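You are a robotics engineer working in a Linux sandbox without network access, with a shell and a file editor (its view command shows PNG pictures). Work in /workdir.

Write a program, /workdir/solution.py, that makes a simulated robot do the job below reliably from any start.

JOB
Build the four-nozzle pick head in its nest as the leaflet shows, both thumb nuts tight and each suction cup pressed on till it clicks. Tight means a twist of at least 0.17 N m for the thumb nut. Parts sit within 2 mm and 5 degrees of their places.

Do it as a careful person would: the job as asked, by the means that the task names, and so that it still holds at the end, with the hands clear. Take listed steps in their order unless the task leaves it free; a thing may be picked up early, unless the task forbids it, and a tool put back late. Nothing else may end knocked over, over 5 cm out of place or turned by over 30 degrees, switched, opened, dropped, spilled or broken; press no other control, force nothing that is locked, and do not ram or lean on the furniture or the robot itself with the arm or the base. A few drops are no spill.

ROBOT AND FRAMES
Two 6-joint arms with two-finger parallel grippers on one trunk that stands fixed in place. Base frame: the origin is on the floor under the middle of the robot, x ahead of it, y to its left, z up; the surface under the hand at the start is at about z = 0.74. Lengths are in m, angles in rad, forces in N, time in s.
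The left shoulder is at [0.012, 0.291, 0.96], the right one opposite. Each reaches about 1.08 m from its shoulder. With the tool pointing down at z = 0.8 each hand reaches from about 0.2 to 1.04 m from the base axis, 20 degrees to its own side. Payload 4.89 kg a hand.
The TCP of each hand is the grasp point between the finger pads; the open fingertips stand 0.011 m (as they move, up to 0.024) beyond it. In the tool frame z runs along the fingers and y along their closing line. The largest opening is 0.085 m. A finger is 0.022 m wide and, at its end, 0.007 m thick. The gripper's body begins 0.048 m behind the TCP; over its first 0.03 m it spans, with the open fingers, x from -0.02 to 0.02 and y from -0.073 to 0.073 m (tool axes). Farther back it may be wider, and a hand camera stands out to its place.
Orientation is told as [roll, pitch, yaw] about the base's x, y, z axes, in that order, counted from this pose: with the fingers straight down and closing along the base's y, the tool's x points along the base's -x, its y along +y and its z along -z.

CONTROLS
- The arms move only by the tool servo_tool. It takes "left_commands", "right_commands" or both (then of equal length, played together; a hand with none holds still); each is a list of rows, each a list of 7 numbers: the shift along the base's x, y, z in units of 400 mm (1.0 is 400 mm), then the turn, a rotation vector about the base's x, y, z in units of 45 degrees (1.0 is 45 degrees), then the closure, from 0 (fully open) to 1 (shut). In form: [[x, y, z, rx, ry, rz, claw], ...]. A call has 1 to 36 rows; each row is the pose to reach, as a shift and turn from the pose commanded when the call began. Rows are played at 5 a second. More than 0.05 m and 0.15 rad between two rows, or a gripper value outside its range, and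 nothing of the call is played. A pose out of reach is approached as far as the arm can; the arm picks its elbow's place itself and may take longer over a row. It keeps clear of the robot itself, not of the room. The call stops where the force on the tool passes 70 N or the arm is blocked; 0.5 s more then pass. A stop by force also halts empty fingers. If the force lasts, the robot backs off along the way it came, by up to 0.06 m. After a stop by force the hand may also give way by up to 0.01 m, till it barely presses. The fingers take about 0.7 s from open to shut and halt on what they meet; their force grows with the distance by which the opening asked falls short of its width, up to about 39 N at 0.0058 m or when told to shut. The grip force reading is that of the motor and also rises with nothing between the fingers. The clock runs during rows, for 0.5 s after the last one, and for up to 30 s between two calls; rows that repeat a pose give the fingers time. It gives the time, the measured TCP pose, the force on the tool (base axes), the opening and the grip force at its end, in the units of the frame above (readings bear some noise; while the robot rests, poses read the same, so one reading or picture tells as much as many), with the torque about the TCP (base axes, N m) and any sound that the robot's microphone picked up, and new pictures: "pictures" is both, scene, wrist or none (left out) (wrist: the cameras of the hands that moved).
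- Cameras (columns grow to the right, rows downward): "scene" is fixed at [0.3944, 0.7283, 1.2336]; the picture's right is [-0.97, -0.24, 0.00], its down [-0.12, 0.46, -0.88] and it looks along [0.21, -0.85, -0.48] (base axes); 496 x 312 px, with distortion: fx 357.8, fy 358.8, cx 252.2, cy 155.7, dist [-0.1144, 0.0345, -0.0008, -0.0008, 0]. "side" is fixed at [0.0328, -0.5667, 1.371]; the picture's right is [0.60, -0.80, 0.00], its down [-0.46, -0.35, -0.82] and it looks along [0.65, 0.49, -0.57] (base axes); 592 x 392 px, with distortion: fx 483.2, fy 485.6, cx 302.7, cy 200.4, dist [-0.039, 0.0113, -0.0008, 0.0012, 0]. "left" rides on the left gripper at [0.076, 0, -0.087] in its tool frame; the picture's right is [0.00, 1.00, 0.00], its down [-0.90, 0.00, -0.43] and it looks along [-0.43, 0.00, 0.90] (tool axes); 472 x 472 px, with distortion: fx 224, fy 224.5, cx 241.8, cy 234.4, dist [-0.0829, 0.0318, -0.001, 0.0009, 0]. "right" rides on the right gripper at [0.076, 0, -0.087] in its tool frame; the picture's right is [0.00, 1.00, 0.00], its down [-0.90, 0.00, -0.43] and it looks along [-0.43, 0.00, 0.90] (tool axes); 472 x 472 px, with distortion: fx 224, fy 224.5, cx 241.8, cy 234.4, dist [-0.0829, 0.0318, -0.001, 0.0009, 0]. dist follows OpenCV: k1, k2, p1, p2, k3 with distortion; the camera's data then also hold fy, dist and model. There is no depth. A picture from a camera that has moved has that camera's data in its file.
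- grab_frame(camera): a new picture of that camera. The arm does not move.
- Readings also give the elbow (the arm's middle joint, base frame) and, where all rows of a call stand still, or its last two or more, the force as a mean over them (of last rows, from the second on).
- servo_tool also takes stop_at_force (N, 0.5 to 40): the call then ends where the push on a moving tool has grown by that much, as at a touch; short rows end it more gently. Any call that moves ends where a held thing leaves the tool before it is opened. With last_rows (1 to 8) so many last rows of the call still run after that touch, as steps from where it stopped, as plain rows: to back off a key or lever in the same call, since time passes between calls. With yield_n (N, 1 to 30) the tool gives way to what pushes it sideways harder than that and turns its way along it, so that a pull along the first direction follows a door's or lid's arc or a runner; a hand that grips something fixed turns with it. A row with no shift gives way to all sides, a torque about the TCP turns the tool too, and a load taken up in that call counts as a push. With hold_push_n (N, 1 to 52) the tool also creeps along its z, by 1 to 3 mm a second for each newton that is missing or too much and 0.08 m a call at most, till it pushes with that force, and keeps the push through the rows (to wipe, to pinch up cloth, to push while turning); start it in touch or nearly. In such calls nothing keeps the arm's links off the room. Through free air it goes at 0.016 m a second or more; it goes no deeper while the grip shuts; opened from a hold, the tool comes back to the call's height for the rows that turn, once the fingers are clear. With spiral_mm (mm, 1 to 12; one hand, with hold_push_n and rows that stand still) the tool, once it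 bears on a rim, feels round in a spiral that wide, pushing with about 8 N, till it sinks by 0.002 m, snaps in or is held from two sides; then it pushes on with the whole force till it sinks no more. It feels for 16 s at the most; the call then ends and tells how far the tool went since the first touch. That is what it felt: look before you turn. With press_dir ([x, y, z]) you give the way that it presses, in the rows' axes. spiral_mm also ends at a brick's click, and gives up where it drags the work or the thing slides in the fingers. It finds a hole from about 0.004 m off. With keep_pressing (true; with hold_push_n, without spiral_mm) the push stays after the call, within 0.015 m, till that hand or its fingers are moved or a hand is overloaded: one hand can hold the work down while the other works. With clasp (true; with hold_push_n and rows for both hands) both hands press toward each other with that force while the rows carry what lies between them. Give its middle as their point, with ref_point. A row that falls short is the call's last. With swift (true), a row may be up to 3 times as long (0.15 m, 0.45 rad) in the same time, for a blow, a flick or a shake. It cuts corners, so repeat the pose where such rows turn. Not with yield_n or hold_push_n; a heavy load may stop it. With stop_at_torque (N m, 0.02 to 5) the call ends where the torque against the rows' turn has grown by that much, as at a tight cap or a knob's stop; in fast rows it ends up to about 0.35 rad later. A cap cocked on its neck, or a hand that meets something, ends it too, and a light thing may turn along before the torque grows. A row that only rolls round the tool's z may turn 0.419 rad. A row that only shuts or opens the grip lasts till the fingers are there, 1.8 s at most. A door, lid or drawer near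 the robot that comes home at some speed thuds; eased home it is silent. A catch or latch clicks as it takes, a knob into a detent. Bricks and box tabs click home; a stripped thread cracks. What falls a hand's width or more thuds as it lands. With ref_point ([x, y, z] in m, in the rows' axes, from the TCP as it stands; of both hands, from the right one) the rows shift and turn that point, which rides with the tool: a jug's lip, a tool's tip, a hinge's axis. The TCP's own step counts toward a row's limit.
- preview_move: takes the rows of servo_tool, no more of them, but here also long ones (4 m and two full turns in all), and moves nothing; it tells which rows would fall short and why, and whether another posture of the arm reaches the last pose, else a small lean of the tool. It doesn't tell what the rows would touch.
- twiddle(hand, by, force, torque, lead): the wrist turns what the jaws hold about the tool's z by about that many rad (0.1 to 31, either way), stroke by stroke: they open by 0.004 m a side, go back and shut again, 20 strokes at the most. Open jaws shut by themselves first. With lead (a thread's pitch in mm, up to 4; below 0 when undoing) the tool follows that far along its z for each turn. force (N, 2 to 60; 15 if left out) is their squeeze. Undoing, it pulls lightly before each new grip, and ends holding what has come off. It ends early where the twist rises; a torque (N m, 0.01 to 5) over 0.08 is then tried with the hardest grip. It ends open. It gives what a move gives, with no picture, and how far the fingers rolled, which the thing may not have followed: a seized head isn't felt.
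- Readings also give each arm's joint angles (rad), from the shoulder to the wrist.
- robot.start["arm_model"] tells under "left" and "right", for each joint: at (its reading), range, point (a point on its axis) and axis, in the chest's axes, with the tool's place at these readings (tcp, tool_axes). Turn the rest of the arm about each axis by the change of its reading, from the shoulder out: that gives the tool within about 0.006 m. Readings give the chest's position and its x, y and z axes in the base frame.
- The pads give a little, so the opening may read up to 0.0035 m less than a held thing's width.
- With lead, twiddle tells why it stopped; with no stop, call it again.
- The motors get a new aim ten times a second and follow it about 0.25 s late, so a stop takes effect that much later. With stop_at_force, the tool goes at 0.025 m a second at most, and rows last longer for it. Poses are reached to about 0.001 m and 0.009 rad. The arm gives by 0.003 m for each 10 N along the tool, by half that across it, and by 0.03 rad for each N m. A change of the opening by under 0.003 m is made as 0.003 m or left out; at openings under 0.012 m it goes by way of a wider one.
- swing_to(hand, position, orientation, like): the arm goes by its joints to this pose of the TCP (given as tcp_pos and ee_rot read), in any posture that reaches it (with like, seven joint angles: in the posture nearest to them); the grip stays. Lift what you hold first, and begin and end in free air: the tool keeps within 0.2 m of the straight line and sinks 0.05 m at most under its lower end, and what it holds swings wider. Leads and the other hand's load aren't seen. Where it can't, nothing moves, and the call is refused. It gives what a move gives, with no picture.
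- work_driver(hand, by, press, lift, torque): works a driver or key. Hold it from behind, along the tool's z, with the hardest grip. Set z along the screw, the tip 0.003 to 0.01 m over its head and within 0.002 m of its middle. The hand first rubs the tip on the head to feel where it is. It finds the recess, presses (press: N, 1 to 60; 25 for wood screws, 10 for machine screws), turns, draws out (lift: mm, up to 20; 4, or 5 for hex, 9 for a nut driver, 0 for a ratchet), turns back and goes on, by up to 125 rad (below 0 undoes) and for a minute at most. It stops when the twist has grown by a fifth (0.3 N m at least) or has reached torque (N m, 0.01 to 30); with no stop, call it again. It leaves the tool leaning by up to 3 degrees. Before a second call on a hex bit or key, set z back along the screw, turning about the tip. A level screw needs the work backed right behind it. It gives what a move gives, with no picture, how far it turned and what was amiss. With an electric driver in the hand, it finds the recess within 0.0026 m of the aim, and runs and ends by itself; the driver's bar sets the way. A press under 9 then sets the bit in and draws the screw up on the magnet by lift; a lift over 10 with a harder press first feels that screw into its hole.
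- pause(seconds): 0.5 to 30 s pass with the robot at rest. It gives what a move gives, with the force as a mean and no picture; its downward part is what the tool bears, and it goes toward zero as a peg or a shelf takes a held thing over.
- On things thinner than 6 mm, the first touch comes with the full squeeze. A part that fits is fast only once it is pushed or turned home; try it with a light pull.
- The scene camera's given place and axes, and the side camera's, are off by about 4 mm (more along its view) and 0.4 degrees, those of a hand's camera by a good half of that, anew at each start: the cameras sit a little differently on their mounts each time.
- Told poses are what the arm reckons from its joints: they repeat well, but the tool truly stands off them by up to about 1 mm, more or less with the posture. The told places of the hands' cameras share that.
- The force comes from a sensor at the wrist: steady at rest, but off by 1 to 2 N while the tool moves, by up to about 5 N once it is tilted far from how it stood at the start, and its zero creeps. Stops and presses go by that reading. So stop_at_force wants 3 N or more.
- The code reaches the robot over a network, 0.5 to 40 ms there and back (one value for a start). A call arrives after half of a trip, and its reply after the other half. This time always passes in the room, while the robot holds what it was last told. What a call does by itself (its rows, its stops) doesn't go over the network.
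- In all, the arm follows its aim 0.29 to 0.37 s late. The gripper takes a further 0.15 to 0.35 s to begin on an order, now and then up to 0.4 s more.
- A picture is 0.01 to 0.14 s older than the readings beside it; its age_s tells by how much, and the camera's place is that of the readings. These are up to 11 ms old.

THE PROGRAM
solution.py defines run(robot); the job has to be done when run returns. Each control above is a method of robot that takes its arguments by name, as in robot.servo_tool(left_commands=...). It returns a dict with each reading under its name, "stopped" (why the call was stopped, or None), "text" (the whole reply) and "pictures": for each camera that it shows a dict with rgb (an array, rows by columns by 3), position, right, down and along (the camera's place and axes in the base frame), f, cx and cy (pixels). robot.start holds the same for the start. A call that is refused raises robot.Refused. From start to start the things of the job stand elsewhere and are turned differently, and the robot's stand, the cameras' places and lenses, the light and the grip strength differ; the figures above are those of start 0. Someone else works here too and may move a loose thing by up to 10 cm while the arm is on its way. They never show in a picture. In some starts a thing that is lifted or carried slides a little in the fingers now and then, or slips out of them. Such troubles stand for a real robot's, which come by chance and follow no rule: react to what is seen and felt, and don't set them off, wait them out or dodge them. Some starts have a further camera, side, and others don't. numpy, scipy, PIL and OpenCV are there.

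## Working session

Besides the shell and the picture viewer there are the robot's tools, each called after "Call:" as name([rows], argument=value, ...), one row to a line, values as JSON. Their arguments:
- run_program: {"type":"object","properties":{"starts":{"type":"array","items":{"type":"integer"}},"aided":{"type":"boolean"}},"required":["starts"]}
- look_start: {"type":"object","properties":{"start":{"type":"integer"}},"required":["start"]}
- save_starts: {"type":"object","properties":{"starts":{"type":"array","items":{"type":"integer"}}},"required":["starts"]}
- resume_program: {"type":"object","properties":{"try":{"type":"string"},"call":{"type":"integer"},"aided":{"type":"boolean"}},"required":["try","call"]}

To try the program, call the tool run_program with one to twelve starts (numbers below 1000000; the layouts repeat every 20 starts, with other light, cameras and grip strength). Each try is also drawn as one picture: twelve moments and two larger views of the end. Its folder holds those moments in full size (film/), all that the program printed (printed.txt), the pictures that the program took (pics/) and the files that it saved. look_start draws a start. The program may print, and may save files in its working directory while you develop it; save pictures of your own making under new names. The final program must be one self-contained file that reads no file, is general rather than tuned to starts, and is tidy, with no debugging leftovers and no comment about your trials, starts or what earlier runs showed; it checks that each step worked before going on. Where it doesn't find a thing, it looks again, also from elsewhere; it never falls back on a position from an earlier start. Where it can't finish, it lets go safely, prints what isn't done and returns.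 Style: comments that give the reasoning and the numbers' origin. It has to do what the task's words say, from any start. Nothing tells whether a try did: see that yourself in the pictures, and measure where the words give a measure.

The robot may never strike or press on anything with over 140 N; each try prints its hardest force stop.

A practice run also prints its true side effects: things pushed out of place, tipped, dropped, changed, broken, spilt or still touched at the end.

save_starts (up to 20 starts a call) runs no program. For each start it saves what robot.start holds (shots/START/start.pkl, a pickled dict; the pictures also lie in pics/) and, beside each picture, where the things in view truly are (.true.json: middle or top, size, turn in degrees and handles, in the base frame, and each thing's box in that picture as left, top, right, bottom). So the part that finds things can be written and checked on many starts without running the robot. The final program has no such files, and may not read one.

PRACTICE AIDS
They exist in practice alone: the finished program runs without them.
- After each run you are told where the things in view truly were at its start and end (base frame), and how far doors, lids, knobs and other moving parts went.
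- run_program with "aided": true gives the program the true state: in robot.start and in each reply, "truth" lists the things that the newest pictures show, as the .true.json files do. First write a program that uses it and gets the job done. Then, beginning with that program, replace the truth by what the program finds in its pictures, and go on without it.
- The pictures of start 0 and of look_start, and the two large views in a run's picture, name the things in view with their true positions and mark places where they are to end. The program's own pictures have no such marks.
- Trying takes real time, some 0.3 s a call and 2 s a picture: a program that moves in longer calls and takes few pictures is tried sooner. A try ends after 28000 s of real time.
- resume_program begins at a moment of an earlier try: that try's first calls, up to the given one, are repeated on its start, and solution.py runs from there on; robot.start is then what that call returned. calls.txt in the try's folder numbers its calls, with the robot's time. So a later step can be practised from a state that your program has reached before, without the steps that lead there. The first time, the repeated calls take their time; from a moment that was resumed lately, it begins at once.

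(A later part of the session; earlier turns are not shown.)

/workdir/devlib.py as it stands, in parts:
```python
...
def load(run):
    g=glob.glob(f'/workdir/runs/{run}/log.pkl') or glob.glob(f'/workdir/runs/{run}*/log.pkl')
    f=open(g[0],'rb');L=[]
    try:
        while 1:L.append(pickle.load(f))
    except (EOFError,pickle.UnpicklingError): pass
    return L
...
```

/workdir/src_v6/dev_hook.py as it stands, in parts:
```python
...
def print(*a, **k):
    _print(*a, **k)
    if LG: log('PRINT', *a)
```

Call:
run_program(starts=[3016,3007,3013,2010,2013,2016,1104,1109])

```text
start 3016: the program ran to its end; ended at 255 s after 152 calls; force stops 0; side effects: none; picture: runs/023_start3016/film.png
truly, at the start (base frame, m): manifold block middle [0.849, -0.074, 0.777], turned -86.0 degrees; guide bush middle [0.811, 0.249, 0.753], turned 137.0 degrees; nozzle shaft middle [0.781, 0.185, 0.777], turned -90.0 degrees; guide bush middle [0.746, -0.001, 0.763], turned -169.0 degrees; nozzle shaft middle [0.781, 0.143, 0.777], turned -90.0 degrees; guide bush middle [0.689, 0.174, 0.753], turned 12.0 degrees; nozzle shaft middle [0.781, 0.101, 0.777], turned -90.0 degrees; guide bush middle [0.823, 0.209, 0.753], turned 77.0 degrees; nozzle shaft middle [0.781, 0.059, 0.777], turned -90.0 degrees; spacer sleeve middle [0.854, -0.405, 0.757], turned -133.0 degrees; spacer sleeve middle [0.84, -0.496, 0.757], turned -5.0 degrees; keeper bar middle [0.599, -0.094, 0.744], turned 169.0 degrees; suction cup middle [0.625, -0.181, 0.751], turned -77.0 degrees; suction cup middle [0.581, -0.338, 0.751], turned 10.0 degrees; suction cup middle [0.916, -0.428, 0.751], turned -147.0 degrees; suction cup middle [0.829, -0.455, 0.751], turned 30.0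 degrees
truly, at the end (base frame, m): manifold block middle [0.755, -0.11, 0.787], turned -90.0 degrees; guide bush middle [0.756, -0.149, 0.773], turned 137.0 degrees; nozzle shaft middle [0.755, -0.148, 0.797], turned -90.0 degrees; guide bush middle [0.755, -0.071, 0.773], turned -168.0 degrees; nozzle shaft middle [0.755, -0.122, 0.797], turned -90.0 degrees; guide bush middle [0.755, -0.097, 0.773], turned -79.0 degrees; nozzle shaft middle [0.755, -0.097, 0.797], turned -99.0 degrees; guide bush middle [0.755, -0.122, 0.773], turned 104.0 degrees; nozzle shaft middle [0.755, -0.07, 0.797], turned -90.0 degrees; spacer sleeve middle [0.854, -0.405, 0.757], turned -133.0 degrees; spacer sleeve middle [0.84, -0.496, 0.757], turned -5.0 degrees; keeper bar middle [0.599, -0.094, 0.744], turned 169.0 degrees; suction cup middle [0.625, -0.181, 0.751], turned -77.0 degrees; suction cup middle [0.581, -0.338, 0.751], turned 10.0 degrees; suction cup middle [0.916, -0.428, 0.751], turned -147.0 degrees; suction cup middle [0.829, -0.455, 0.751], turned 30.0 degrees
The pick head is built.

start 3007: the program ran to its end; ended at 435 s after 247 calls; force stops 2, the hardest at 76 N; side effects: none; picture: runs/023_start3007/film.png
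truly, at the start (base frame, m): manifold block middle [0.69, 0.052, 0.777], turned -114.0 degrees; guide bush middle [0.474, 0.166, 0.761], turned 10.0 degrees; nozzle shaft middle [0.635, 0.308, 0.777], turned -93.0 degrees; guide bush middle [0.669, 0.364, 0.753], turned 22.0 degrees; nozzle shaft middle [0.633, 0.266, 0.777], turned -93.0 degrees; guide bush middle [0.582, 0.399, 0.753], turned -99.0 degrees; nozzle shaft middle [0.631, 0.224, 0.777], turned -93.0 degrees; guide bush middle [0.49, -0.023, 0.753], turned 174.0 degrees; nozzle shaft middle [0.628, 0.182, 0.777], turned -93.0 degrees; spacer sleeve middle [0.761, -0.091, 0.757], turned -20.0 degrees; spacer sleeve middle [0.413, -0.106, 0.757], turned -80.0 degrees; keeper bar middle [0.394, 0.155, 0.744], turned 16.0 degrees; suction cup middle [0.698, -0.11, 0.751], turned 115.0 degrees; suction cup middle [0.494, -0.277, 0.751], turned 89.0 degrees; suction cup middle [0.784, -0.165, 0.751], turned 32.0 degrees; suction cup middle [0.419, -0.196, 0.751], turned -8.0 degrees
truly, at the end (base frame, m): manifold block middle [0.605, 0.04, 0.787], turned -90.0 degrees; guide bush middle [0.605, 0.053, 0.773], turned 10.0 degrees; nozzle shaft middle [0.475, 0.183, 0.773], turned -94.0 degrees; guide bush middle [0.605, 0.027, 0.773], turned 20.0 degrees; nozzle shaft middle [0.506, 0.107, 0.773], turned -94.0 degrees; guide bush middle [0.605, 0.002, 0.773], turned -98.0 degrees; nozzle shaft middle [0.604, 0.053, 0.797], turned -109.0 degrees; guide bush middle [0.605, 0.079, 0.773], turned 174.0 degrees; nozzle shaft middle [0.605, 0.079, 0.797], turned -93.0 degrees; spacer sleeve middle [0.761, -0.091, 0.757], turned -20.0 degrees; spacer sleeve middle [0.413, -0.106, 0.757], turned -80.0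 degrees; keeper bar middle [0.321, 0.172, 0.744], turned 18.0 degrees; suction cup middle [0.698, -0.11, 0.751], turned 115.0 degrees; suction cup middle [0.494, -0.277, 0.751], turned 89.0 degrees; suction cup middle [0.784, -0.165, 0.751], turned 32.0 degrees; suction cup middle [0.419, -0.196, 0.751], turned -8.0 degrees
the shaft did not go home; trying again
the shaft did not go home; trying again
sabotage; trying again
the fingers missed the shaft; trying again
the shaft did not go home; trying again
the shaft did not go home; trying again
the shaft is not plain to see in its place; trying again
the shaft did not go home; trying again
the shaft did not go home; trying again
Not fitted: shaft, shaft, shaft

start 3013: the program ran to its end; ended at 491 s after 273 calls; force stops 0; side effects: none; picture: runs/023_start3013/film.png
truly, at the start (base frame, m): manifold block middle [0.511, 0.069, 0.777], turned -163.0 degrees; guide bush middle [0.517, 0.225, 0.753], turned -63.0 degrees; nozzle shaft middle [0.771, 0.254, 0.777], turned -122.0 degrees; guide bush middle [0.656, 0.362, 0.753], turned 46.0 degrees; nozzle shaft middle [0.749, 0.218, 0.777], turned -122.0 degrees; guide bush middle [0.652, 0.255, 0.753], turned 151.0 degrees; nozzle shaft middle [0.726, 0.183, 0.777], turned -122.0 degrees; guide bush middle [0.711, -0.121, 0.753], turned 45.0 degrees; nozzle shaft middle [0.704, 0.147, 0.777], turned -122.0 degrees; spacer sleeve middle [0.726, 0.086, 0.757], turned 158.0 degrees; spacer sleeve middle [0.568, -0.128, 0.757], turned -115.0 degrees; keeper bar middle [0.526, -0.037, 0.744], turned 19.0 degrees; suction cup middle [0.896, -0.314, 0.751], turned -176.0 degrees; suction cup middle [0.653, -0.056, 0.761], turned -154.0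 degrees; suction cup middle [0.793, -0.194, 0.751], turned -91.0 degrees; suction cup middle [0.511, -0.308, 0.751], turned 147.0 degrees
truly, at the end (base frame, m): manifold block middle [0.655, -0.01, 0.787], turned -90.0 degrees; guide bush middle [0.655, -0.023, 0.773], turned -63.0 degrees; nozzle shaft middle [0.656, 0.002, 0.797], turned -122.0 degrees; guide bush middle [0.655, -0.049, 0.773], turned 46.0 degrees; nozzle shaft middle [0.655, -0.023, 0.797], turned 104.0 degrees; guide bush middle [0.655, 0.002, 0.773], turned 150.0 degrees; nozzle shaft middle [0.655, 0.029, 0.797], turned -122.0 degrees; guide bush middle [0.655, 0.029, 0.773], turned 45.0 degrees; nozzle shaft middle [0.655, -0.049, 0.797], turned -136.0 degrees; spacer sleeve middle [0.726, 0.086, 0.757], turned 158.0 degrees; spacer sleeve middle [0.568, -0.128, 0.757], turned -115.0 degrees; keeper bar middle [0.526, -0.037, 0.744], turned 19.0 degrees; suction cup middle [0.896, -0.314, 0.751], turned -176.0 degrees; suction cup middle [0.49, -0.14, 0.751], turned -154.0 degrees; suction cup middle [0.793, -0.194, 0.751], turned -91.0 degrees; suction cup middle [0.511, -0.308, 0.751], turned 147.0 degrees
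the shaft did not go home; trying again
sabotage; trying again
the shaft did not go home; trying again
the shaft is not plain to see in its place; trying again
The pick head is built.

start 2010: the program ran to its end; ended at 872 s after 332 calls; force stops 0; side effects: none; picture: runs/023_start2010/film.png
truly, at the start (base frame, m): manifold block middle [0.667, -0.004, 0.777], turned 102.0 degrees; guide bush middle [0.458, 0.17, 0.753], turned 82.0 degrees; nozzle shaft middle [0.64, 0.263, 0.777], turned -94.0 degrees; guide bush middle [0.478, 0.116, 0.753], turned 102.0 degrees; nozzle shaft middle [0.637, 0.221, 0.777], turned -94.0 degrees; guide bush middle [0.522, 0.301, 0.753], turned 46.0 degrees; nozzle shaft middle [0.634, 0.179, 0.777], turned -94.0 degrees; guide bush middle [0.523, -0.185, 0.753], turned 30.0 degrees; nozzle shaft middle [0.631, 0.137, 0.777], turned -94.0 degrees; spacer sleeve middle [0.54, -0.105, 0.757], turned -13.0 degrees; spacer sleeve middle [0.508, 0.01, 0.757], turned -116.0 degrees; keeper bar middle [0.463, -0.155, 0.744], turned -84.0 degrees; suction cup middle [0.635, -0.237, 0.76], turned 91.0 degrees; suction cup middle [0.488, -0.025, 0.751], turned -18.0 degrees; suction cup middle [0.604, -0.024, 0.761], turned 176.0 degrees; suction cup middle [0.624, -0.436, 0.751], turned -23.0 degrees
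truly, at the end (base frame, m): manifold block middle [0.605, -0.06, 0.787], turned 90.0 degrees; guide bush middle [0.605, -0.073, 0.773], turned 82.0 degrees; nozzle shaft middle [0.606, -0.073, 0.797], turned -95.0 degrees; guide bush middle [0.605, -0.047, 0.773], turned 101.0 degrees; nozzle shaft middle [0.606, -0.047, 0.797], turned -96.0 degrees; guide bush middle [0.605, -0.099, 0.773], turned 47.0 degrees; nozzle shaft middle [0.606, -0.099, 0.797], turned -106.0 degrees; guide bush middle [0.605, -0.021, 0.773], turned 29.0 degrees; nozzle shaft middle [0.605, -0.021, 0.797], turned -96.0 degrees; spacer sleeve middle [0.605, -0.136, 0.791], turned 12.0 degrees; spacer sleeve middle [0.606, 0.016, 0.791], turned -118.0 degrees; keeper bar middle [0.606, -0.06, 0.812], turned -90.0 degrees; suction cup middle [0.606, -0.073, 0.831], turned 92.0 degrees; suction cup middle [0.606, -0.047, 0.831], turned -18.0 degrees; suction cup middle [0.605, -0.021, 0.831], turned 174.0 degrees; suction cup middle [0.606, -0.099, 0.831], turned -21.0 degrees
the shaft did not go home; trying again
the shaft is not plain to see in its place; trying again
the shaft is not where it was; trying again
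the right hand was stopped: stopped in row 14 (right hand): the held thing left the tool; the commanded pose is now the measured one; trying again
The pick head is built.

start 2013: the program ran to its end; ended at 1066 s after 435 calls; force stops 0; side effects: none; picture: runs/023_start2013/film.png
truly, at the start (base frame, m): manifold block middle [0.511, 0.069, 0.777], turned -163.0 degrees; guide bush middle [0.517, 0.225, 0.753], turned -63.0 degrees; nozzle shaft middle [0.771, 0.254, 0.777], turned -122.0 degrees; guide bush middle [0.656, 0.362, 0.753], turned 46.0 degrees; nozzle shaft middle [0.749, 0.218, 0.777], turned -122.0 degrees; guide bush middle [0.652, 0.255, 0.753], turned 151.0 degrees; nozzle shaft middle [0.726, 0.183, 0.777], turned -122.0 degrees; guide bush middle [0.711, -0.121, 0.753], turned 45.0 degrees; nozzle shaft middle [0.704, 0.147, 0.777], turned -122.0 degrees; spacer sleeve middle [0.726, 0.086, 0.757], turned 158.0 degrees; spacer sleeve middle [0.568, -0.128, 0.757], turned -115.0 degrees; keeper bar middle [0.526, -0.037, 0.744], turned 19.0 degrees; suction cup middle [0.896, -0.314, 0.751], turned -176.0 degrees; suction cup middle [0.653, -0.056, 0.761], turned -154.0 degrees; suction cup middle [0.793, -0.194, 0.751], turned -91.0 degrees; suction cup middle [0.511, -0.308, 0.751], turned 147.0 degrees
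truly, at the end (base frame, m): manifold block middle [0.655, -0.01, 0.787], turned -90.0 degrees; guide bush middle [0.655, -0.023, 0.773], turned -62.0 degrees; nozzle shaft middle [0.655, -0.023, 0.797], turned -121.0 degrees; guide bush middle [0.655, -0.049, 0.773], turned 47.0 degrees; nozzle shaft middle [0.655, 0.004, 0.797], turned -131.0 degrees; guide bush middle [0.655, 0.03, 0.773], turned 148.0 degrees; nozzle shaft middle [0.655, 0.03, 0.797], turned -129.0 degrees; guide bush middle [0.655, 0.004, 0.773], turned 52.0 degrees; nozzle shaft middle [0.655, -0.048, 0.797], turned -125.0 degrees; spacer sleeve middle [0.655, 0.066, 0.791], turned 158.0 degrees; spacer sleeve middle [0.655, -0.085, 0.791], turned -115.0 degrees; keeper bar middle [0.655, -0.009, 0.812], turned 90.0 degrees; suction cup middle [0.655, -0.022, 0.831], turned 155.0 degrees; suction cup middle [0.655, -0.048, 0.831], turned 15.0 degrees; suction cup middle [0.655, 0.03, 0.831], turned -91.0 degrees; suction cup middle [0.655, 0.004, 0.831], turned 147.0 degrees
the left hand was stopped: stopped in row 5 (left hand): the held thing left the tool; the commanded pose is now the measured one; trying again
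the bush is not where it was; trying again
the shaft did not go home; trying again
the left hand was stopped: stopped in row 6 (left hand): the held thing left the tool; the commanded pose is now the measured one; trying again
the right hand was stopped: stopped in row 6 (right hand): the held thing left the tool; the commanded pose is now the measured one; trying again
The pick head is built.

start 2016: the program ran to its end; ended at 663 s after 381 calls; force stops 0; side effects: none; picture: runs/023_start2016/film.png
truly, at the start (base frame, m): manifold block middle [0.849, -0.074, 0.777], turned -86.0 degrees; guide bush middle [0.811, 0.249, 0.753], turned 137.0 degrees; nozzle shaft middle [0.781, 0.185, 0.777], turned -90.0 degrees; guide bush middle [0.746, -0.002, 0.763], turned -169.0 degrees; nozzle shaft middle [0.781, 0.143, 0.777], turned -90.0 degrees; guide bush middle [0.689, 0.174, 0.753], turned 12.0 degrees; nozzle shaft middle [0.781, 0.101, 0.777], turned -90.0 degrees; guide bush middle [0.823, 0.209, 0.753], turned 77.0 degrees; nozzle shaft middle [0.781, 0.059, 0.777], turned -90.0 degrees; spacer sleeve middle [0.854, -0.405, 0.757], turned -133.0 degrees; spacer sleeve middle [0.84, -0.496, 0.757], turned -5.0 degrees; keeper bar middle [0.599, -0.094, 0.744], turned 169.0 degrees; suction cup middle [0.625, -0.181, 0.751], turned -77.0 degrees; suction cup middle [0.581, -0.339, 0.751], turned 10.0 degrees; suction cup middle [0.916, -0.428, 0.751], turned -147.0 degrees; suction cup middle [0.829, -0.455, 0.751], turned 30.0 degrees
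truly, at the end (base frame, m): manifold block middle [0.755, -0.11, 0.787], turned -90.0 degrees; guide bush middle [0.755, -0.149, 0.773], turned 137.0 degrees; nozzle shaft middle [0.755, -0.123, 0.797], turned -90.0 degrees; guide bush middle [0.755, -0.071, 0.773], turned -169.0 degrees; nozzle shaft middle [0.755, -0.097, 0.797], turned -90.0 degrees; guide bush middle [0.755, -0.097, 0.773], turned -78.0 degrees; nozzle shaft middle [0.756, -0.071, 0.797], turned -90.0 degrees; guide bush middle [0.755, -0.123, 0.773], turned 107.0 degrees; nozzle shaft middle [0.634, 0.042, 0.748], turned 17.0 degrees; spacer sleeve middle [0.854, -0.405, 0.757], turned -133.0 degrees; spacer sleeve middle [0.84, -0.496, 0.757], turned -5.0 degrees; keeper bar middle [0.599, -0.094, 0.744], turned 169.0 degrees; suction cup middle [0.625, -0.181, 0.751], turned -77.0 degrees; suction cup middle [0.581, -0.339, 0.751], turned 10.0 degrees; suction cup middle [0.916, -0.428, 0.751], turned -147.0 degrees; suction cup middle [0.829, -0.455, 0.751], turned 30.0 degrees
the shaft did not go home; trying again
the shaft did not go home; trying again
the shaft is not where it was; trying again
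the fingers met something at the shaft; trying again
the fingers met something at the shaft; trying again
the fingers met something at the shaft; trying again
the fingers met something at the shaft; trying again
the fingers met something at the shaft; trying again
the fingers met something at the shaft; trying again
the fingers met something at the shaft; trying again
the fingers met something at the shaft; trying again
Not fitted: shaft, sleeve, sleeve, bar, nut, nut, black cup, black cup, blue cup, blue cup

start 1104: the program ran to its end; ended at 1089 s after 460 calls; force stops 0; side effects: none; picture: runs/023_start1104/film.png
truly, at the start (base frame, m): manifold block middle [0.724, 0.021, 0.777], turned 112.0 degrees; guide bush middle [0.707, 0.206, 0.753], turned -179.0 degrees; nozzle shaft middle [0.631, 0.285, 0.777], turned -90.0 degrees; guide bush middle [0.6, 0.024, 0.763], turned -86.0 degrees; nozzle shaft middle [0.631, 0.243, 0.777], turned -90.0 degrees; guide bush middle [0.447, 0.065, 0.748], turned 11.0 degrees; nozzle shaft middle [0.631, 0.201, 0.777], turned -90.0 degrees; guide bush middle [0.674, 0.27, 0.753], turned -171.0 degrees; nozzle shaft middle [0.631, 0.159, 0.777], turned -90.0 degrees; spacer sleeve middle [0.717, -0.359, 0.757], turned 98.0 degrees; spacer sleeve middle [0.745, -0.108, 0.757], turned 83.0 degrees; keeper bar middle [0.423, 0.167, 0.744], turned 101.0 degrees; suction cup middle [0.457, -0.08, 0.751], turned -129.0 degrees; suction cup middle [0.675, -0.166, 0.747], turned -89.0 degrees; suction cup middle [0.398, -0.099, 0.751], turned 110.0 degrees; suction cup middle [0.682, -0.235, 0.751], turned -50.0 degrees
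truly, at the end (base frame, m): manifold block middle [0.605, -0.01, 0.787], turned 90.0 degrees; guide bush middle [0.605, 0.029, 0.773], turned -178.0 degrees; nozzle shaft middle [0.605, -0.049, 0.797], turned -90.0 degrees; guide bush middle [0.605, -0.023, 0.773], turned -82.0 degrees; nozzle shaft middle [0.606, -0.023, 0.797], turned -90.0 degrees; guide bush middle [0.605, -0.049, 0.773], turned -44.0 degrees; nozzle shaft middle [0.605, 0.003, 0.797], turned -90.0 degrees; guide bush middle [0.605, 0.003, 0.773], turned -97.0 degrees; nozzle shaft middle [0.605, 0.029, 0.797], turned -90.0 degrees; spacer sleeve middle [0.605, -0.086, 0.791], turned 97.0 degrees; spacer sleeve middle [0.605, 0.066, 0.791], turned 82.0 degrees; keeper bar middle [0.605, -0.01, 0.812], turned 90.0 degrees; suction cup middle [0.605, -0.023, 0.831], turned 43.0 degrees; suction cup middle [0.605, -0.049, 0.831], turned -72.0 degrees; suction cup middle [0.605, 0.029, 0.831], turned 109.0 degrees; suction cup middle [0.605, 0.003, 0.831], turned -49.0 degrees
sabotage; trying again
sabotage; trying again
sabotage; trying again
sabotage; trying again
sabotage; trying again
sabotage; trying again
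The pick head is built.

start 1109: the program ran to its end; ended at 1407 s after 550 calls; force stops 0; side effects: none; picture: runs/023_start1109/film.png
truly, at the start (base frame, m): manifold block middle [0.758, 0.034, 0.777], turned -89.0 degrees; guide bush middle [0.501, 0.052, 0.753], turned 84.0 degrees; nozzle shaft middle [0.716, 0.333, 0.777], turned -93.0 degrees; guide bush middle [0.514, 0.314, 0.753], turned 60.0 degrees; nozzle shaft middle [0.713, 0.291, 0.777], turned -93.0 degrees; guide bush middle [0.745, 0.258, 0.753], turned 127.0 degrees; nozzle shaft middle [0.711, 0.249, 0.777], turned -93.0 degrees; guide bush middle [0.564, 0.416, 0.753], turned -12.0 degrees; nozzle shaft middle [0.709, 0.207, 0.777], turned -93.0 degrees; spacer sleeve middle [0.69, -0.232, 0.757], turned -9.0 degrees; spacer sleeve middle [0.693, -0.047, 0.757], turned -22.0 degrees; keeper bar middle [0.44, 0.129, 0.744], turned 97.0 degrees; suction cup middle [0.768, -0.332, 0.751], turned -50.0 degrees; suction cup middle [0.667, 0.144, 0.751], turned 173.0 degrees; suction cup middle [0.479, -0.128, 0.751], turned -86.0 degrees; suction cup middle [0.516, 0.089, 0.751], turned -117.0 degrees
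truly, at the end (base frame, m): manifold block middle [0.605, 0.04, 0.787], turned -90.0 degrees; guide bush middle [0.605, 0.001, 0.773], turned 145.0 degrees; nozzle shaft middle [0.606, 0.001, 0.797], turned -93.0 degrees; guide bush middle [0.605, 0.053, 0.773], turned 60.0 degrees; nozzle shaft middle [0.605, 0.027, 0.797], turned -93.0 degrees; guide bush middle [0.606, 0.079, 0.773], turned 37.0 degrees; nozzle shaft middle [0.605, 0.053, 0.797], turned -93.0 degrees; guide bush middle [0.605, 0.027, 0.773], turned -12.0 degrees; nozzle shaft middle [0.606, 0.079, 0.797], turned -93.0 degrees; spacer sleeve middle [0.605, -0.035, 0.791], turned -10.0 degrees; spacer sleeve middle [0.605, 0.116, 0.791], turned -23.0 degrees; keeper bar middle [0.605, 0.04, 0.812], turned 90.0 degrees; suction cup middle [0.605, 0.027, 0.831], turned -42.0 degrees; suction cup middle [0.605, 0.053, 0.831], turned -171.0 degrees; suction cup middle [0.606, 0.079, 0.831], turned -85.0 degrees; suction cup middle [0.606, 0.001, 0.831], turned -136.0 degrees
sabotage; trying again
sabotage; trying again
sabotage; trying again
the left hand was stopped: stopped in row 8 (left hand): the held thing left the tool; the commanded pose is now the measured one; trying again
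sabotage; trying again
the nut fell off its stud; trying again
sabotage; trying again
sabotage; trying again
The pick head is built.
```

```bash
cd /workdir && sed -n '/STEP 5/,$p' runs/023_start3007/dev.txt | cut -c1-230
```

```text
#102 16s ==== STEP 5 shaft 102
#105 16s hover shaft left [0 0 0] 0.599
#107 16s grip shaft [-0.066 -0.177 -0.069] 8.1
#109 16s tap [-0.141 -0.35 0] [0.3 0.5 1.5] stopped in row 1 (left hand): touch
#112 16s follow [0.055 -0.208 0]
#114 16s seated shaft [0.66 0.57 0.47 0.39 0.35 0.32 0.23 0.18 0.16 0.17]
#114 16s ==== STEP 6 shaft 114
#114 16s SLIDE shaft -2.69 3.8
#117 16s hover shaft left [0 0 0] 0.626
#119 16s grip shaft [-0.302 -0.306 -0.045] 8.1
#121 16s tap [-0.162 0.385 25.56] [0.1 0.9 0.9] stopped in row 1 (left hand): touch
#122 16s tap [0.138 0.085 25.56] [0.7 0.8 0.2] stopped in row 4 (left hand): touch
#122 16s PRINT the shaft did not go home; trying again
#124 17s tap [0.19 -0.011 3.662] [0.5 0.2 1.3] stopped in row 1 (left hand): touch
#127 17s placed shaft [0.504 0.102 0.74] 0.667
#127 17s SLIDE shaft 5.16 1.51
#130 17s hover shaft left [-0.312 -0.197 0] 0.579
#132 17s grip shaft [-0.559 -0.082 -0.204] 8.1
#134 17s tap [0.638 -0.459 23.04] [-0.3 0.8 1.6] stopped in row 1 (left hand): touch
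#135 17s tap [0.138 -0.459 22.94] [0 0.3 1.5] stopped in row 4 (left hand): touch
#136 17s tap [0.838 0.441 22.94] [-0.2 0.8 0.9] stopped in row 4 (left hand): touch
#137 17s tap [-1.462 0.141 23.44] [0.5 0.8 1.1] stopped in row 4 (left hand): touch
#138 17s tap [1.138 1.041 23.14] [0.5 0.3 0.3] stopped in row 4 (left hand): touch
#139 17s tap [-0.662 -0.659 22.84] [0.3 0.3 1] stopped in row 4 (left hand): touch
#140 17s tap [-0.862 1.041 23.24] [0.4 0.7 0.4] stopped in row 4 (left hand): touch
#141 17s tap [0.738 -1.759 22.74] [0.3 0.7 0.9] stopped in row 4 (left hand): touch
#141 17s PRINT the shaft did not go home; trying again
#144 17s SABOTAGE shaft 2 9 [0.604 0.051 0.866]
#145 17s PRINT sabotage; trying again
#159 42s inspect shaft [0.6 0.058 0.79] [0.059 -0.993 0.1] 0.358
#159 43s ASIDE shaft [0.6 0.058 0.79] [0.059 -0.993 0.1] -> [0.488 -0.027 0.748] [0.059 -0.998 0]
#159 43s SLIDE shaft -2.38 1.57
#163 43s hover shaft left [0.603 -1.23 0] 0.471
#165 43s grip shaft [-0.032 0.328 0.31] 0
#166 43s PRINT the fingers missed the shaft; trying again
#177 71s hover shaft left [0 0 0] 0.636
#179 71s grip shaft [0.363 -0.336 0.031] 8.1
#181 71s tap [4.438 -2.887 64.8] [-1 -0.1 7.4] stopped in row 1 (left hand): the force on the tool passed its limit at 73 N (the readings are from after the stop); the commanded pose is now the measured one
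#182 71s tap [0.638 0.013 64.7] [1.2 0.2 0.1] stopped in row 4 (left hand): touch
#182 71s PRINT the shaft did not go home; trying again
#184 71s tap [0.29 -0.383 -1] [0.3 0 1.8] stopped in row 1 (left hand): touch
#187 71s placed shaft [0.506 0.107 0.74] 0.566
#190 72s hover shaft left [0 0 0] 0.461
#192 72s grip shaft [-0.073 -0.365 -0.069] 8.1
#194 72s tap [3.938 -3.358 64.9] [-0.9 -0.1 6.4] stopped in row 1 (left hand): touch
#195 72s tap [0.038 0.342 65] [0.2 -0.4 1.1] stopped in row 4 (left hand): touch
#195 72s PRINT the shaft did not go home; trying again
#197 72s tap [0.39 0.446 -1.1] [0.7 -0.4 0.5] stopped in row 1 (left hand): touch
#200 72s placed shaft [0.393 0.231 0.74] 0.312
#200 72s PRINT the shaft is not plain to see in its place; trying again
#211 79s hover shaft left [0.233 0.052 0] 0.669
#213 79s grip shaft [0.031 0.339 0.131] 8.1
#215 79s tap [4.838 -2.562 64.8] [-1 -0.8 7] stopped in row 1 (left hand): touch
#216 79s tap [0.238 -0.462 64.6] [-0.6 -0.7 1.4] stopped in row 4 (left hand): touch
#217 79s tap [1.438 0.038 64.6] [-0.6 -0.3 1.1] stopped in row 4 (left hand): touch
#218 79s tap [-1.462 0.138 64.5] [0.6 -0.2 0.4] stopped in row 4 (left hand): touch
#219 79s tap [0.838 1.438 64.9] [-0.1 0.2 0.5] stopped in row 4 (left hand): touch
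#220 79s tap [-0.762 -1.262 64.7] [-1 -0.4 1] stopped in row 4 (left hand): touch
#221 79s tap [0.038 0.738 64.9] [0.4 -0.6 0.4] stopped in row 4 (left hand): touch
#222 79s tap [-0.162 -0.262 64.9] [0 -0.1 0.4] stopped in row 4 (left hand): touch
#222 79s PRINT the shaft did not go home; trying again
#224 79s tap [0.389 -0.358 -1.4] [0 0 1.6] stopped in row 1 (left hand): touch
#227 79s placed shaft [0.476 0.182 0.74] 0.613
#230 79s hover shaft left [-0.273 -0.078 0] 0.631
#232 79s grip shaft [0.045 0.141 0.231] 8.1
#234 79s tap [4.338 -3.664 64.6] [-1.9 -0.4 6.1] stopped in row 1 (left hand): the force on the tool passed its limit at 76 N (the readings are from after the stop); the commanded pose is now the measured one
#235 79s tap [0.938 0.636 64.6] [-0.4 -0.3 1.1] stopped in row 4 (left hand): touch
#236 79s tap [0.738 -0.564 64.5] [-0.1 -0.3 1] stopped in row 4 (left hand): touch
#237 79s tap [-1.262 0.136 64.6] [-0.5 -0.2 1.3] stopped in row 4 (left hand): touch
#238 79s tap [1.038 1.536 64.5] [-0.1 -0.2 0.8] stopped in row 4 (left hand): touch
#239 79s tap [-0.662 -1.064 64.5] [-0.3 -0.1 1] stopped in row 4 (left hand): touch
#240 79s tap [-0.262 1.036 64.7] [-0.9 0 1.4] stopped in row 4 (left hand): touch
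#241 79s tap [0.738 -1.564 64.6] [-0.5 -0.1 1.2] stopped in row 4 (left hand): touch
#241 79s PRINT the shaft did not go home; trying again
#243 80s tap [0.289 -0.16 -1.4] [-0.4 0.1 0.8] stopped in row 1 (left hand): touch
#246 80s placed shaft [0.475 0.182 0.74] 0.62
#247 80s PRINT Not fitted: shaft, shaft, shaft
#247 80s cpu 80
```

```bash
cd /workdir && sed -n '/STEP 8/,$p' runs/023_start2016/dev.txt | cut -c1-230
```

```text
#166 23s ==== STEP 8 shaft 166
#170 23s inspect shaft [0.652 -0.023 0.74] [0 0 1] 0.27
#201 82s inspect shaft [0.662 -0.091 0.747] [-0.158 0.987 -0] 0.0189
#205 83s inspect shaft [0.754 -0.153 0.792] [0.062 0.998 -0.02] 0.431
#210 85s inspect shaft [0.725 -0.071 0.761] [-0.001 -1 0] 0.227
#215 86s inspect shaft [0.725 -0.067 0.761] [-0.002 -1 0] 0.28
#219 87s inspect shaft [0.766 -0.061 0.787] [-0.038 -0.984 0.172] 0.294
#249 144s hover shaft left [-0.621 -4.56 0] 0.16
#249 144s PRINT the shaft is not where it was; trying again
#261 150s inspect shaft [0.215 0.314 0.74] [0 0 1] 0.535
#267 151s PRINT the fingers met something at the shaft; trying again
#283 158s PRINT the fingers met something at the shaft; trying again
#299 159s PRINT the fingers met something at the shaft; trying again
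#315 160s PRINT the fingers met something at the shaft; trying again
#331 161s PRINT the fingers met something at the shaft; trying again
#347 161s PRINT the fingers met something at the shaft; trying again
#363 162s PRINT the fingers met something at the shaft; trying again
#379 163s PRINT the fingers met something at the shaft; trying again
#381 163s PRINT Not fitted: shaft, sleeve, sleeve, bar, nut, nut, black cup, black cup, blue cup, blue cup
#381 163s cpu 163
```

```bash
cd /workdir && cat devlib.py pc.py t36.py ed.py exp10.py
```

```text
import pickle,numpy as np,cv2,glob,json,types,os
def load(run):
    g=glob.glob(f'/workdir/runs/{run}/log.pkl') or glob.glob(f'/workdir/runs/{run}*/log.pkl')
    f=open(g[0],'rb');L=[]
    try:
        while 1:L.append(pickle.load(f))
    except (EOFError,pickle.UnpicklingError): pass
    return L
def lib():
    m=types.ModuleType('sol')
    for f in sorted(glob.glob('/workdir/src/[0-9]*.py')): exec(compile(open(f).read(),f,'exec'),m.__dict__)
    return m
def replay(S,run,upto=None):
    """-> link, arms, views rebuilt from a log"""
    L=load(run); rob=types.SimpleNamespace(start=L[0][2]); link=S.Link(rob)
    arms={s:S.Arm(link,s) for s in('left','right')}; views=[]
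    for i,(n,kw,o) in enumerate(L[1:upto],1):
        if 'clock' in o: link.reply=o
        if n=='grab_frame' and kw['camera'] in arms:
            v=S.View(arms[kw['camera']],o['pictures'][kw['camera']]); v.call=i; views.append(v)
    for v in views: v.refresh()
    return link,arms,views
def truth(s):
    th={}
    for f in glob.glob(f'/workdir/shots/{s%20}/pics/*.true.json'):
        for t in json.load(open(f))['things']: th[(t['name'],tuple(t['centre']))]=t
    return [th[k] for k in sorted(th)]
def tile(ims,cols):
    h=max(i.shape[0] for i in ims);w=max(i.shape[1] for i in ims)
    ims=[i if i.ndim==3 else np.dstack([i]*3) for i in ims]
    ims=[cv2.copyMakeBorder(np.clip(i,0,255).astype('u1'),0,h-i.shape[0]+2,0,w-i.shape[1]+2,0) for i in ims]
    while len(ims)%cols: ims.append(np.zeros_like(ims[0]))
    return np.vstack([np.hstack(ims[i:i+cols]) for i in range(0,len(ims),cols)])
def save(name,rgb): cv2.imwrite('/workdir/v/'+name,np.clip(rgb,0,255).astype('u1')[...,::-1])
np.set_printoptions(suppress=True,linewidth=170,precision=4)
def scene(S,s):
    link,arms,views=replay(S,f'006_start{s}'); th,cal=pickle.load(open(f'/workdir/v/cal{s}.pkl','rb'))
    for a,(m,o) in zip(arms.values(),cal): a.mount,a.offset=m,o
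    for v in views: v.refresh()
    return link,arms,views,[S.Thing(*t) for t in th]
def crop(S,v,c,h=0.03,n=200,things=()):
    u=v.project(c); k=v.scale(c)*h*2/n
    M=np.array([[k,0,u[0]-k*n/2],[0,k,u[1]-k*n/2]])
    im=cv2.warpAffine(v.rgb.astype('f4'),M,(n,n),flags=cv2.INTER_CUBIC|cv2.WARP_INVERSE_MAP); im=np.clip(im*150/np.median(v.rgb[...,1][v.clear>0]),0,255).astype('u1').copy()
    for t in things:
        for p in (v.project(t.outline(v)[0])-u)/k+n/2: cv2.circle(im,(int(p[0]*16),int(p[1]*16)),12,(0,255,0),-1,cv2.LINE_AA,4)
    return im
def at(S,run,call):
    """job as it was at the last saved state before call, plus view(c) for the log's pictures"""
    L=load(run); d=f'/workdir/runs/{run}'
    n=max(k for k in (int(f.split('_')[-1][:-4]) for f in glob.glob(d+'/state_*.pkl')) if k<=call)
    st=pickle.load(open(f'{d}/state_{n}.pkl','rb')); S.log=lambda *a:None; S.keep=lambda j:0
    job=S.Builder(types.SimpleNamespace(start=L[0][2]))
    for a,x in zip(job.arms,st['arms']): a.__dict__.update(x)
    def mk(x):
        t=S.Thing(x['kind'],x['pos']); t.racked=x['kind']=='shaft' and x['axes'][2,2]>.96 and not x['fitted']; t.__dict__.update(x); return t
    job.area=st['area']; job.scene.things=[mk(x) for x in st['things']]; job.scene.leaflets=[mk(l) for l in st['leaflet']] if isinstance(st['leaflet'],list) else [mk(st['leaflet']),S.Thing('leaflet',job.scene.one('nest').pos+[.19,-.72,0],S.turn(S.UP*-np.pi/2))]; job.scene.strange=st['strange']
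    def view(c):
        k=c
        while 'clock' not in L[k][2]: k-=1
        job.link.reply=L[k][2]; cam=L[c][1]['camera']; v=S.View(job.arms[cam=='right'],L[c][2]['pictures'][cam]); v.call=c; return v
    def views(lo,hi): return [view(c) for c in range(lo,min(hi+1,len(L))) if L[c][0]=='grab_frame']
    return job,views,L
class Rob:
    def __init__(s,run):
        s.f=open(f'/workdir/runs/{run}/log.pkl','rb'); s.start=pickle.load(s.f)[2]
    def __getattr__(s,n):
        def f(**kw):
            m,k,o=pickle.load(s.f); assert m==n,(m,n); return o
        return f
def surveyed(S,run):
    """job after calibration (before the parts are sought) and the survey's views"""
    S.log=lambda *a:None; job=S.Builder(Rob(run)); got=[]
    class Stop(Exception): pass
    def ts(views,*a): got.append(views); raise Stop
    job.take_stock=ts
    try: job.survey()
    except Stop: pass
    del job.take_stock
    return job,got[0]
def save_case(name,job,views,**extra):
    d=dict(things=[dict(t.__dict__,views=[]) for t in job.scene.things],leaflet=[l.__dict__ for l in job.scene.leaflets],strange=job.scene.strange,area=job.area,
           arms=[{k:v for k,v in a.__dict__.items() if k!='link'} for a in job.arms],start={k:v for k,v in job.link.robot.start.items() if k not in('pictures','truth')},
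           views=[dict({k:x for k,x in v.__dict__.items() if k not in('arm','logs')},clear=v.clear.astype('u1')) for v in views],extra=extra)
    pickle.dump(d,open(f'/workdir/cases/{name}.pkl','wb'))
def case(S,name):
    st=pickle.load(open(f'/workdir/cases/{name}.pkl','rb')); S.log=lambda *a:None
    job=S.Builder(types.SimpleNamespace(start=st['start']))
    for a,x in zip(job.arms,st['arms']): a.__dict__.update(x)
    def mk(x):
        t=S.Thing(x['kind'],x['pos']); t.racked=x['kind']=='shaft' and x['axes'][2,2]>.96 and not x['fitted']; t.__dict__.update(x); return t
    job.area=st['area']; job.scene.things=[mk(x) for x in st['things']]; job.scene.leaflets=[mk(l) for l in st['leaflet']] if isinstance(st['leaflet'],list) else [mk(st['leaflet']),S.Thing('leaflet',job.scene.one('nest').pos+[.19,-.72,0],S.turn(S.UP*-np.pi/2))]; job.scene.strange=st['strange']
    vs=[]
    for x in st['views']:
        v=S.View.__new__(S.View); v.__dict__.update(x); v.clear=v.clear.astype('f4'); v.read_colours(); vs.append(v)
    return job,vs,st['extra']
def cases(pat): return sorted(os.path.basename(f)[:-4] for f in glob.glob(f'/workdir/cases/{pat}.pkl'))
# pc.py half n cols  run:lo-hi:x,y,z ...  -> v/a.png crops round a point
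from devlib import *
import sys
S=lib(); ims=[]
for a in sys.argv[4:]:
    run,r,p=a.split(':'); lo,hi=map(int,r.split('-')); job,views,L=at(S,run,lo); p=np.array(list(map(float,p.split(','))))
    for v in views(lo,hi):
        if v.sees(p) or lo==hi:
            im=crop(S,v,p,float(sys.argv[1]),int(sys.argv[2])); cv2.putText(im,'%s %d'%(run[9:],v.call),(4,14),0,0.45,(255,255,0),1); ims.append(im)
    del L
save('a.png',tile(ims,int(sys.argv[3])))
from devlib import *
import sys
L=load(sys.argv[1]); ims=[]
for c in map(int,sys.argv[3:]):
    o=L[c][2]; cam=L[c][1]['camera']; im=np.ascontiguousarray(o['pictures'][cam]['rgb']).copy()
    cv2.putText(im,str(c),(4,20),0,0.7,(255,255,0),2); ims.append(im)
save('a.png',tile(ims,int(sys.argv[2])))
def sub(f,a,b,n=1):
    f='/workdir/src/'+f if '/' not in f else f
    s=open(f).read(); assert s.count(a)>=1,(f,a); open(f,'w').write(s.replace(a,b,n))
def slid(move, deg, s):
    pos, axes = move.grip; th = np.radians(deg)
    P = UP * (tip_reach(move.width) - .005); new = axes @ turn([0, th, 0.])
    move.grip = (pos + axes @ P - new @ P + UP * s, new)
def run(robot):
    job = Builder(Logged(robot)); restore(job, '020_start2005', 114)
    L, R = job.arms
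    for a in job.arms: a.take_over()
    nest, block = job.scene.one('nest'), job.scene.one('block')
    goal = Thing('shaft', block.pos + nest.axes @ [PITCHES[1], 0, 0.014], nest.axes, fitted=True)
    for k, (deg, step) in enumerate(((3, .001), (3, .03), (-5, .001), (-5, .03))):
        move = job.plan(job.scene.loose('shaft'), [goal]); slid(move, deg, 0.003); job.pick(move); arm = move.arm
        seat, axes = move.release
        job.go(arm, (seat + UP * 0.034, axes), move.load)
        p = goal.pos + UP * 0.035
        yaw = 0.0; tilt = -0.75; ax = tool_axes(yaw, tilt); along = ax @ CAMERA_AXES[:, 2]
        pose = camera_at(p - along * 0.24 + [0, -0.01, 0], yaw, tilt)
        log('pose', pose[0], R.reaches(*pose), arm.side)
        R.move(pose[0] + [-0.08, -0.15, 0.05], pose[1]); R.move(*pose); look(R)
        for _ in range(2):
            n = max(1, int(0.016 / step))
            arm.play([(seat + UP * z, axes) for z in np.linspace(0.032, 0.016, n + 1)[1:]] if step < .01 else [(seat - UP * .005, axes)], free=False, stop_at_force=3.0 if step < .01 else TOUCH)
            log('tap', deg, step, (arm.pos - seat) * 1000, arm.force, job.link.reply['clock'])
            look(R); arm.move(seat + UP * 0.033, axes)
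        R.move(pose[0] + [-0.08, -0.15, 0.05], pose[1])
        # stand it on the bench
        spot = np.array([0.48 + 0.0 * k, 0.0 + 0.09 * k, BENCH])
        job.go(arm, (seat - goal.pos + spot + UP * 0.02, axes), move.load)
        arm.play([(seat - goal.pos + spot + UP * z, axes) for z in np.linspace(0.012, -0.004, 17)], free=False, stop_at_force=3.0)
        job.let_go(move); arm.shift(UP * 0.06); look(arm)
    print('done')
```

```bash
cd /workdir && sed -n '/STEP 5/,/STEP 8/p' runs/023_start2016/dev.txt | cut -c1-230; python3 - <<'E'
from devlib import *
L=load('023_start3007')
print([i for i,l in enumerate(L) if l[0]=='grab_frame' and i>140])
L=load('023_start2016')
print([i for i,l in enumerate(L) if l[0]=='grab_frame' and i>115])
E
```

```text
#104 20s ==== STEP 5 shaft 104
#104 20s SLIDE shaft -3.2 3.31
#107 20s hover shaft left [0 0 0] 0.508
#109 20s grip shaft [0.538 0.041 0.031] 8.1
#111 20s tap [0.216 0.022 24.98] [-0.3 -0.5 0.8] stopped in row 1 (left hand): touch
#112 20s tap [0.316 -0.078 24.88] [0.5 -0.4 0.9] stopped in row 4 (left hand): touch
#112 20s PRINT the shaft did not go home; trying again
#114 21s tap [-0.184 -0.847 3.279] [0.2 -0.8 0.2] stopped in row 1 (left hand): touch
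#117 21s placed shaft [0.65 -0.013 0.74] 0.492
#117 21s SLIDE shaft 4.57 5.57
#120 21s hover shaft left [0 0 0] 0.595
#122 21s grip shaft [0.811 0.139 0.809] 8.1
#124 21s tap [0.516 -0.642 27.42] [0.1 -0.3 1.4] stopped in row 1 (left hand): touch
#125 21s tap [0.016 -0.042 27.22] [-0.2 -0.3 1.4] stopped in row 4 (left hand): touch
#125 21s PRINT the shaft did not go home; trying again
#127 21s tap [0.216 -0.211 5.418] [0 -0.5 0.9] stopped in row 1 (left hand): touch
#130 21s placed shaft [0.593 0.056 0.74] 0.622
#133 21s hover shaft left [0.625 -0.306 0] 0.564
#135 21s grip shaft [-0.29 -0.009 0.313] 8.1
#137 21s tap [0.316 -0.23 0.1] [-0.1 -0.4 0.8] stopped in row 1 (left hand): touch
#140 21s follow [0.268 0.166 0]
#142 22s seated shaft [0.62 0.57 0.45 0.4 0.37 0.32 0.3 0.25 0.21 0.22]
#142 22s ==== STEP 6 shaft 142
#145 22s hover shaft left [0 0 0] 0.638
#147 22s grip shaft [-0.115 -0.088 0.213] 8.1
#149 22s tap [-0.419 -0.134 -0] [0.5 -0.3 1.1] stopped in row 1 (left hand): touch
#152 22s follow [-0.415 -0.43 0]
#154 22s seated shaft [0.67 0.58 0.51 0.41 0.37 0.37 0.31 0.28 0.22 0.21]
#154 22s ==== STEP 7 shaft 154
#157 22s hover shaft left [0 0 0] 0.597
#159 22s grip shaft [-0.242 -0.088 0.313] 8.1
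#161 23s tap [-0.513 -0.019 0] [0.4 0.1 0.5] stopped in row 1 (left hand): touch
#164 23s follow [-0.254 0.037 0]
#166 23s seated shaft [0.65 0.56 0.5 0.38 0.34 0.35 0.25 0.2 0.17 0.19]
#166 23s ==== STEP 8 shaft 166
[148, 150, 152, 154, 156, 159, 163, 168, 170, 172, 174, 177, 187, 190, 200, 202, 204, 206, 208, 211, 227, 230, 246]
[117, 120, 130, 133, 140, 142, 145, 152, 154, 157, 164, 166, 168, 170, 174, 175, 177, 178, 180, 181, 183, 184, 186, 187, 189, 190, 192, 193, 195, 196, 199, 201, 203, 205, 207, 210, 212, 215, 217, 219, 223, 224, 226, 227, 229, 230, 232, 233, 235, 236, 238, 239, 241, 242, 244, 245, 249, 251, 253, 255, 257, 259, 261, 266, 271, 273, 275, 277, 282, 287, 289, 291, 293, 298, 303, 305, 307, 309, 314, 319, 321, 323, 325, 330, 335, 337, 339, 341, 346, 351, 353, 355, 357, 362, 367, 369, 371, 373, 378]
```

```bash
cd /workdir && python3 pc.py 0.06 260 5 023_start3007:145-178:0.605,0.053,0.80
```

```text
(no output)
```

View /workdir/v/a.png

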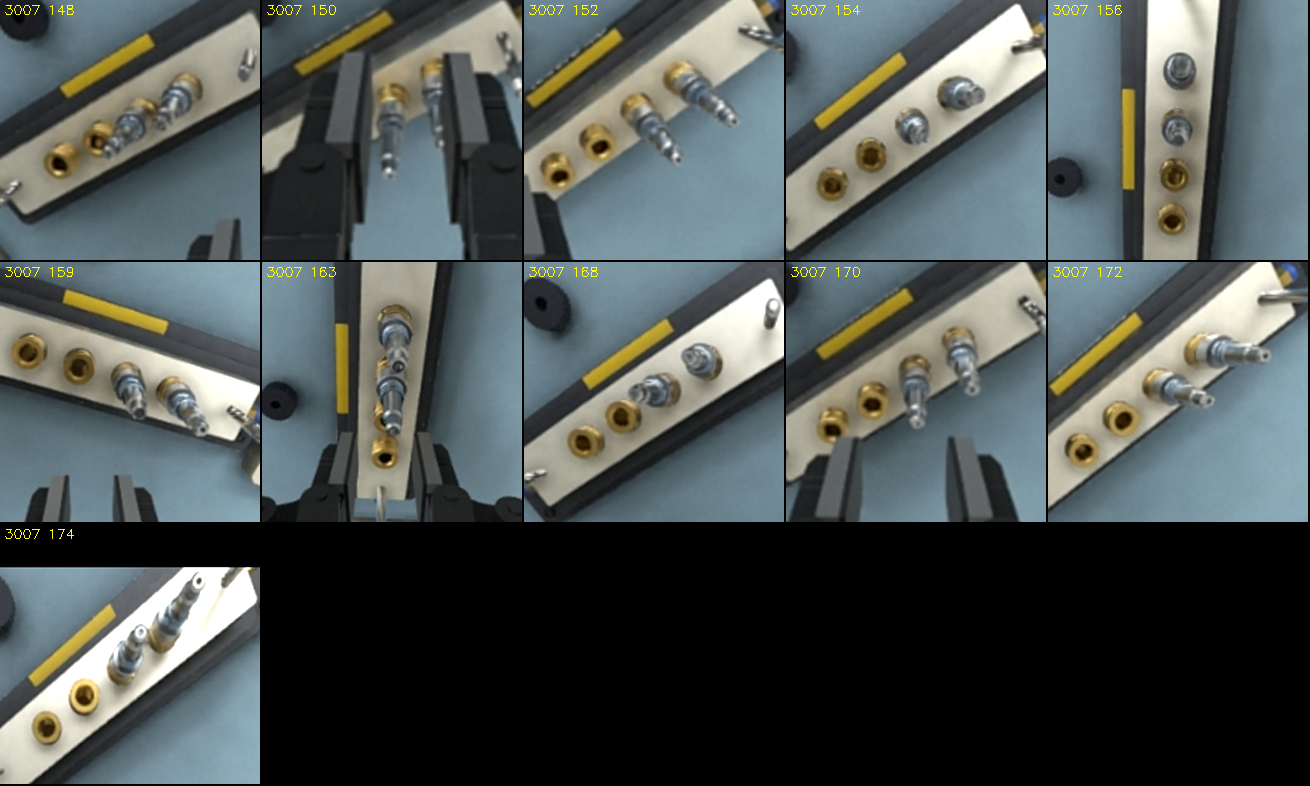

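```bash
cd /workdir && python3 pc.py 0.10 260 5 023_start2016:116-200:0.635,0.02,0.75
```

```text
(no output)
```

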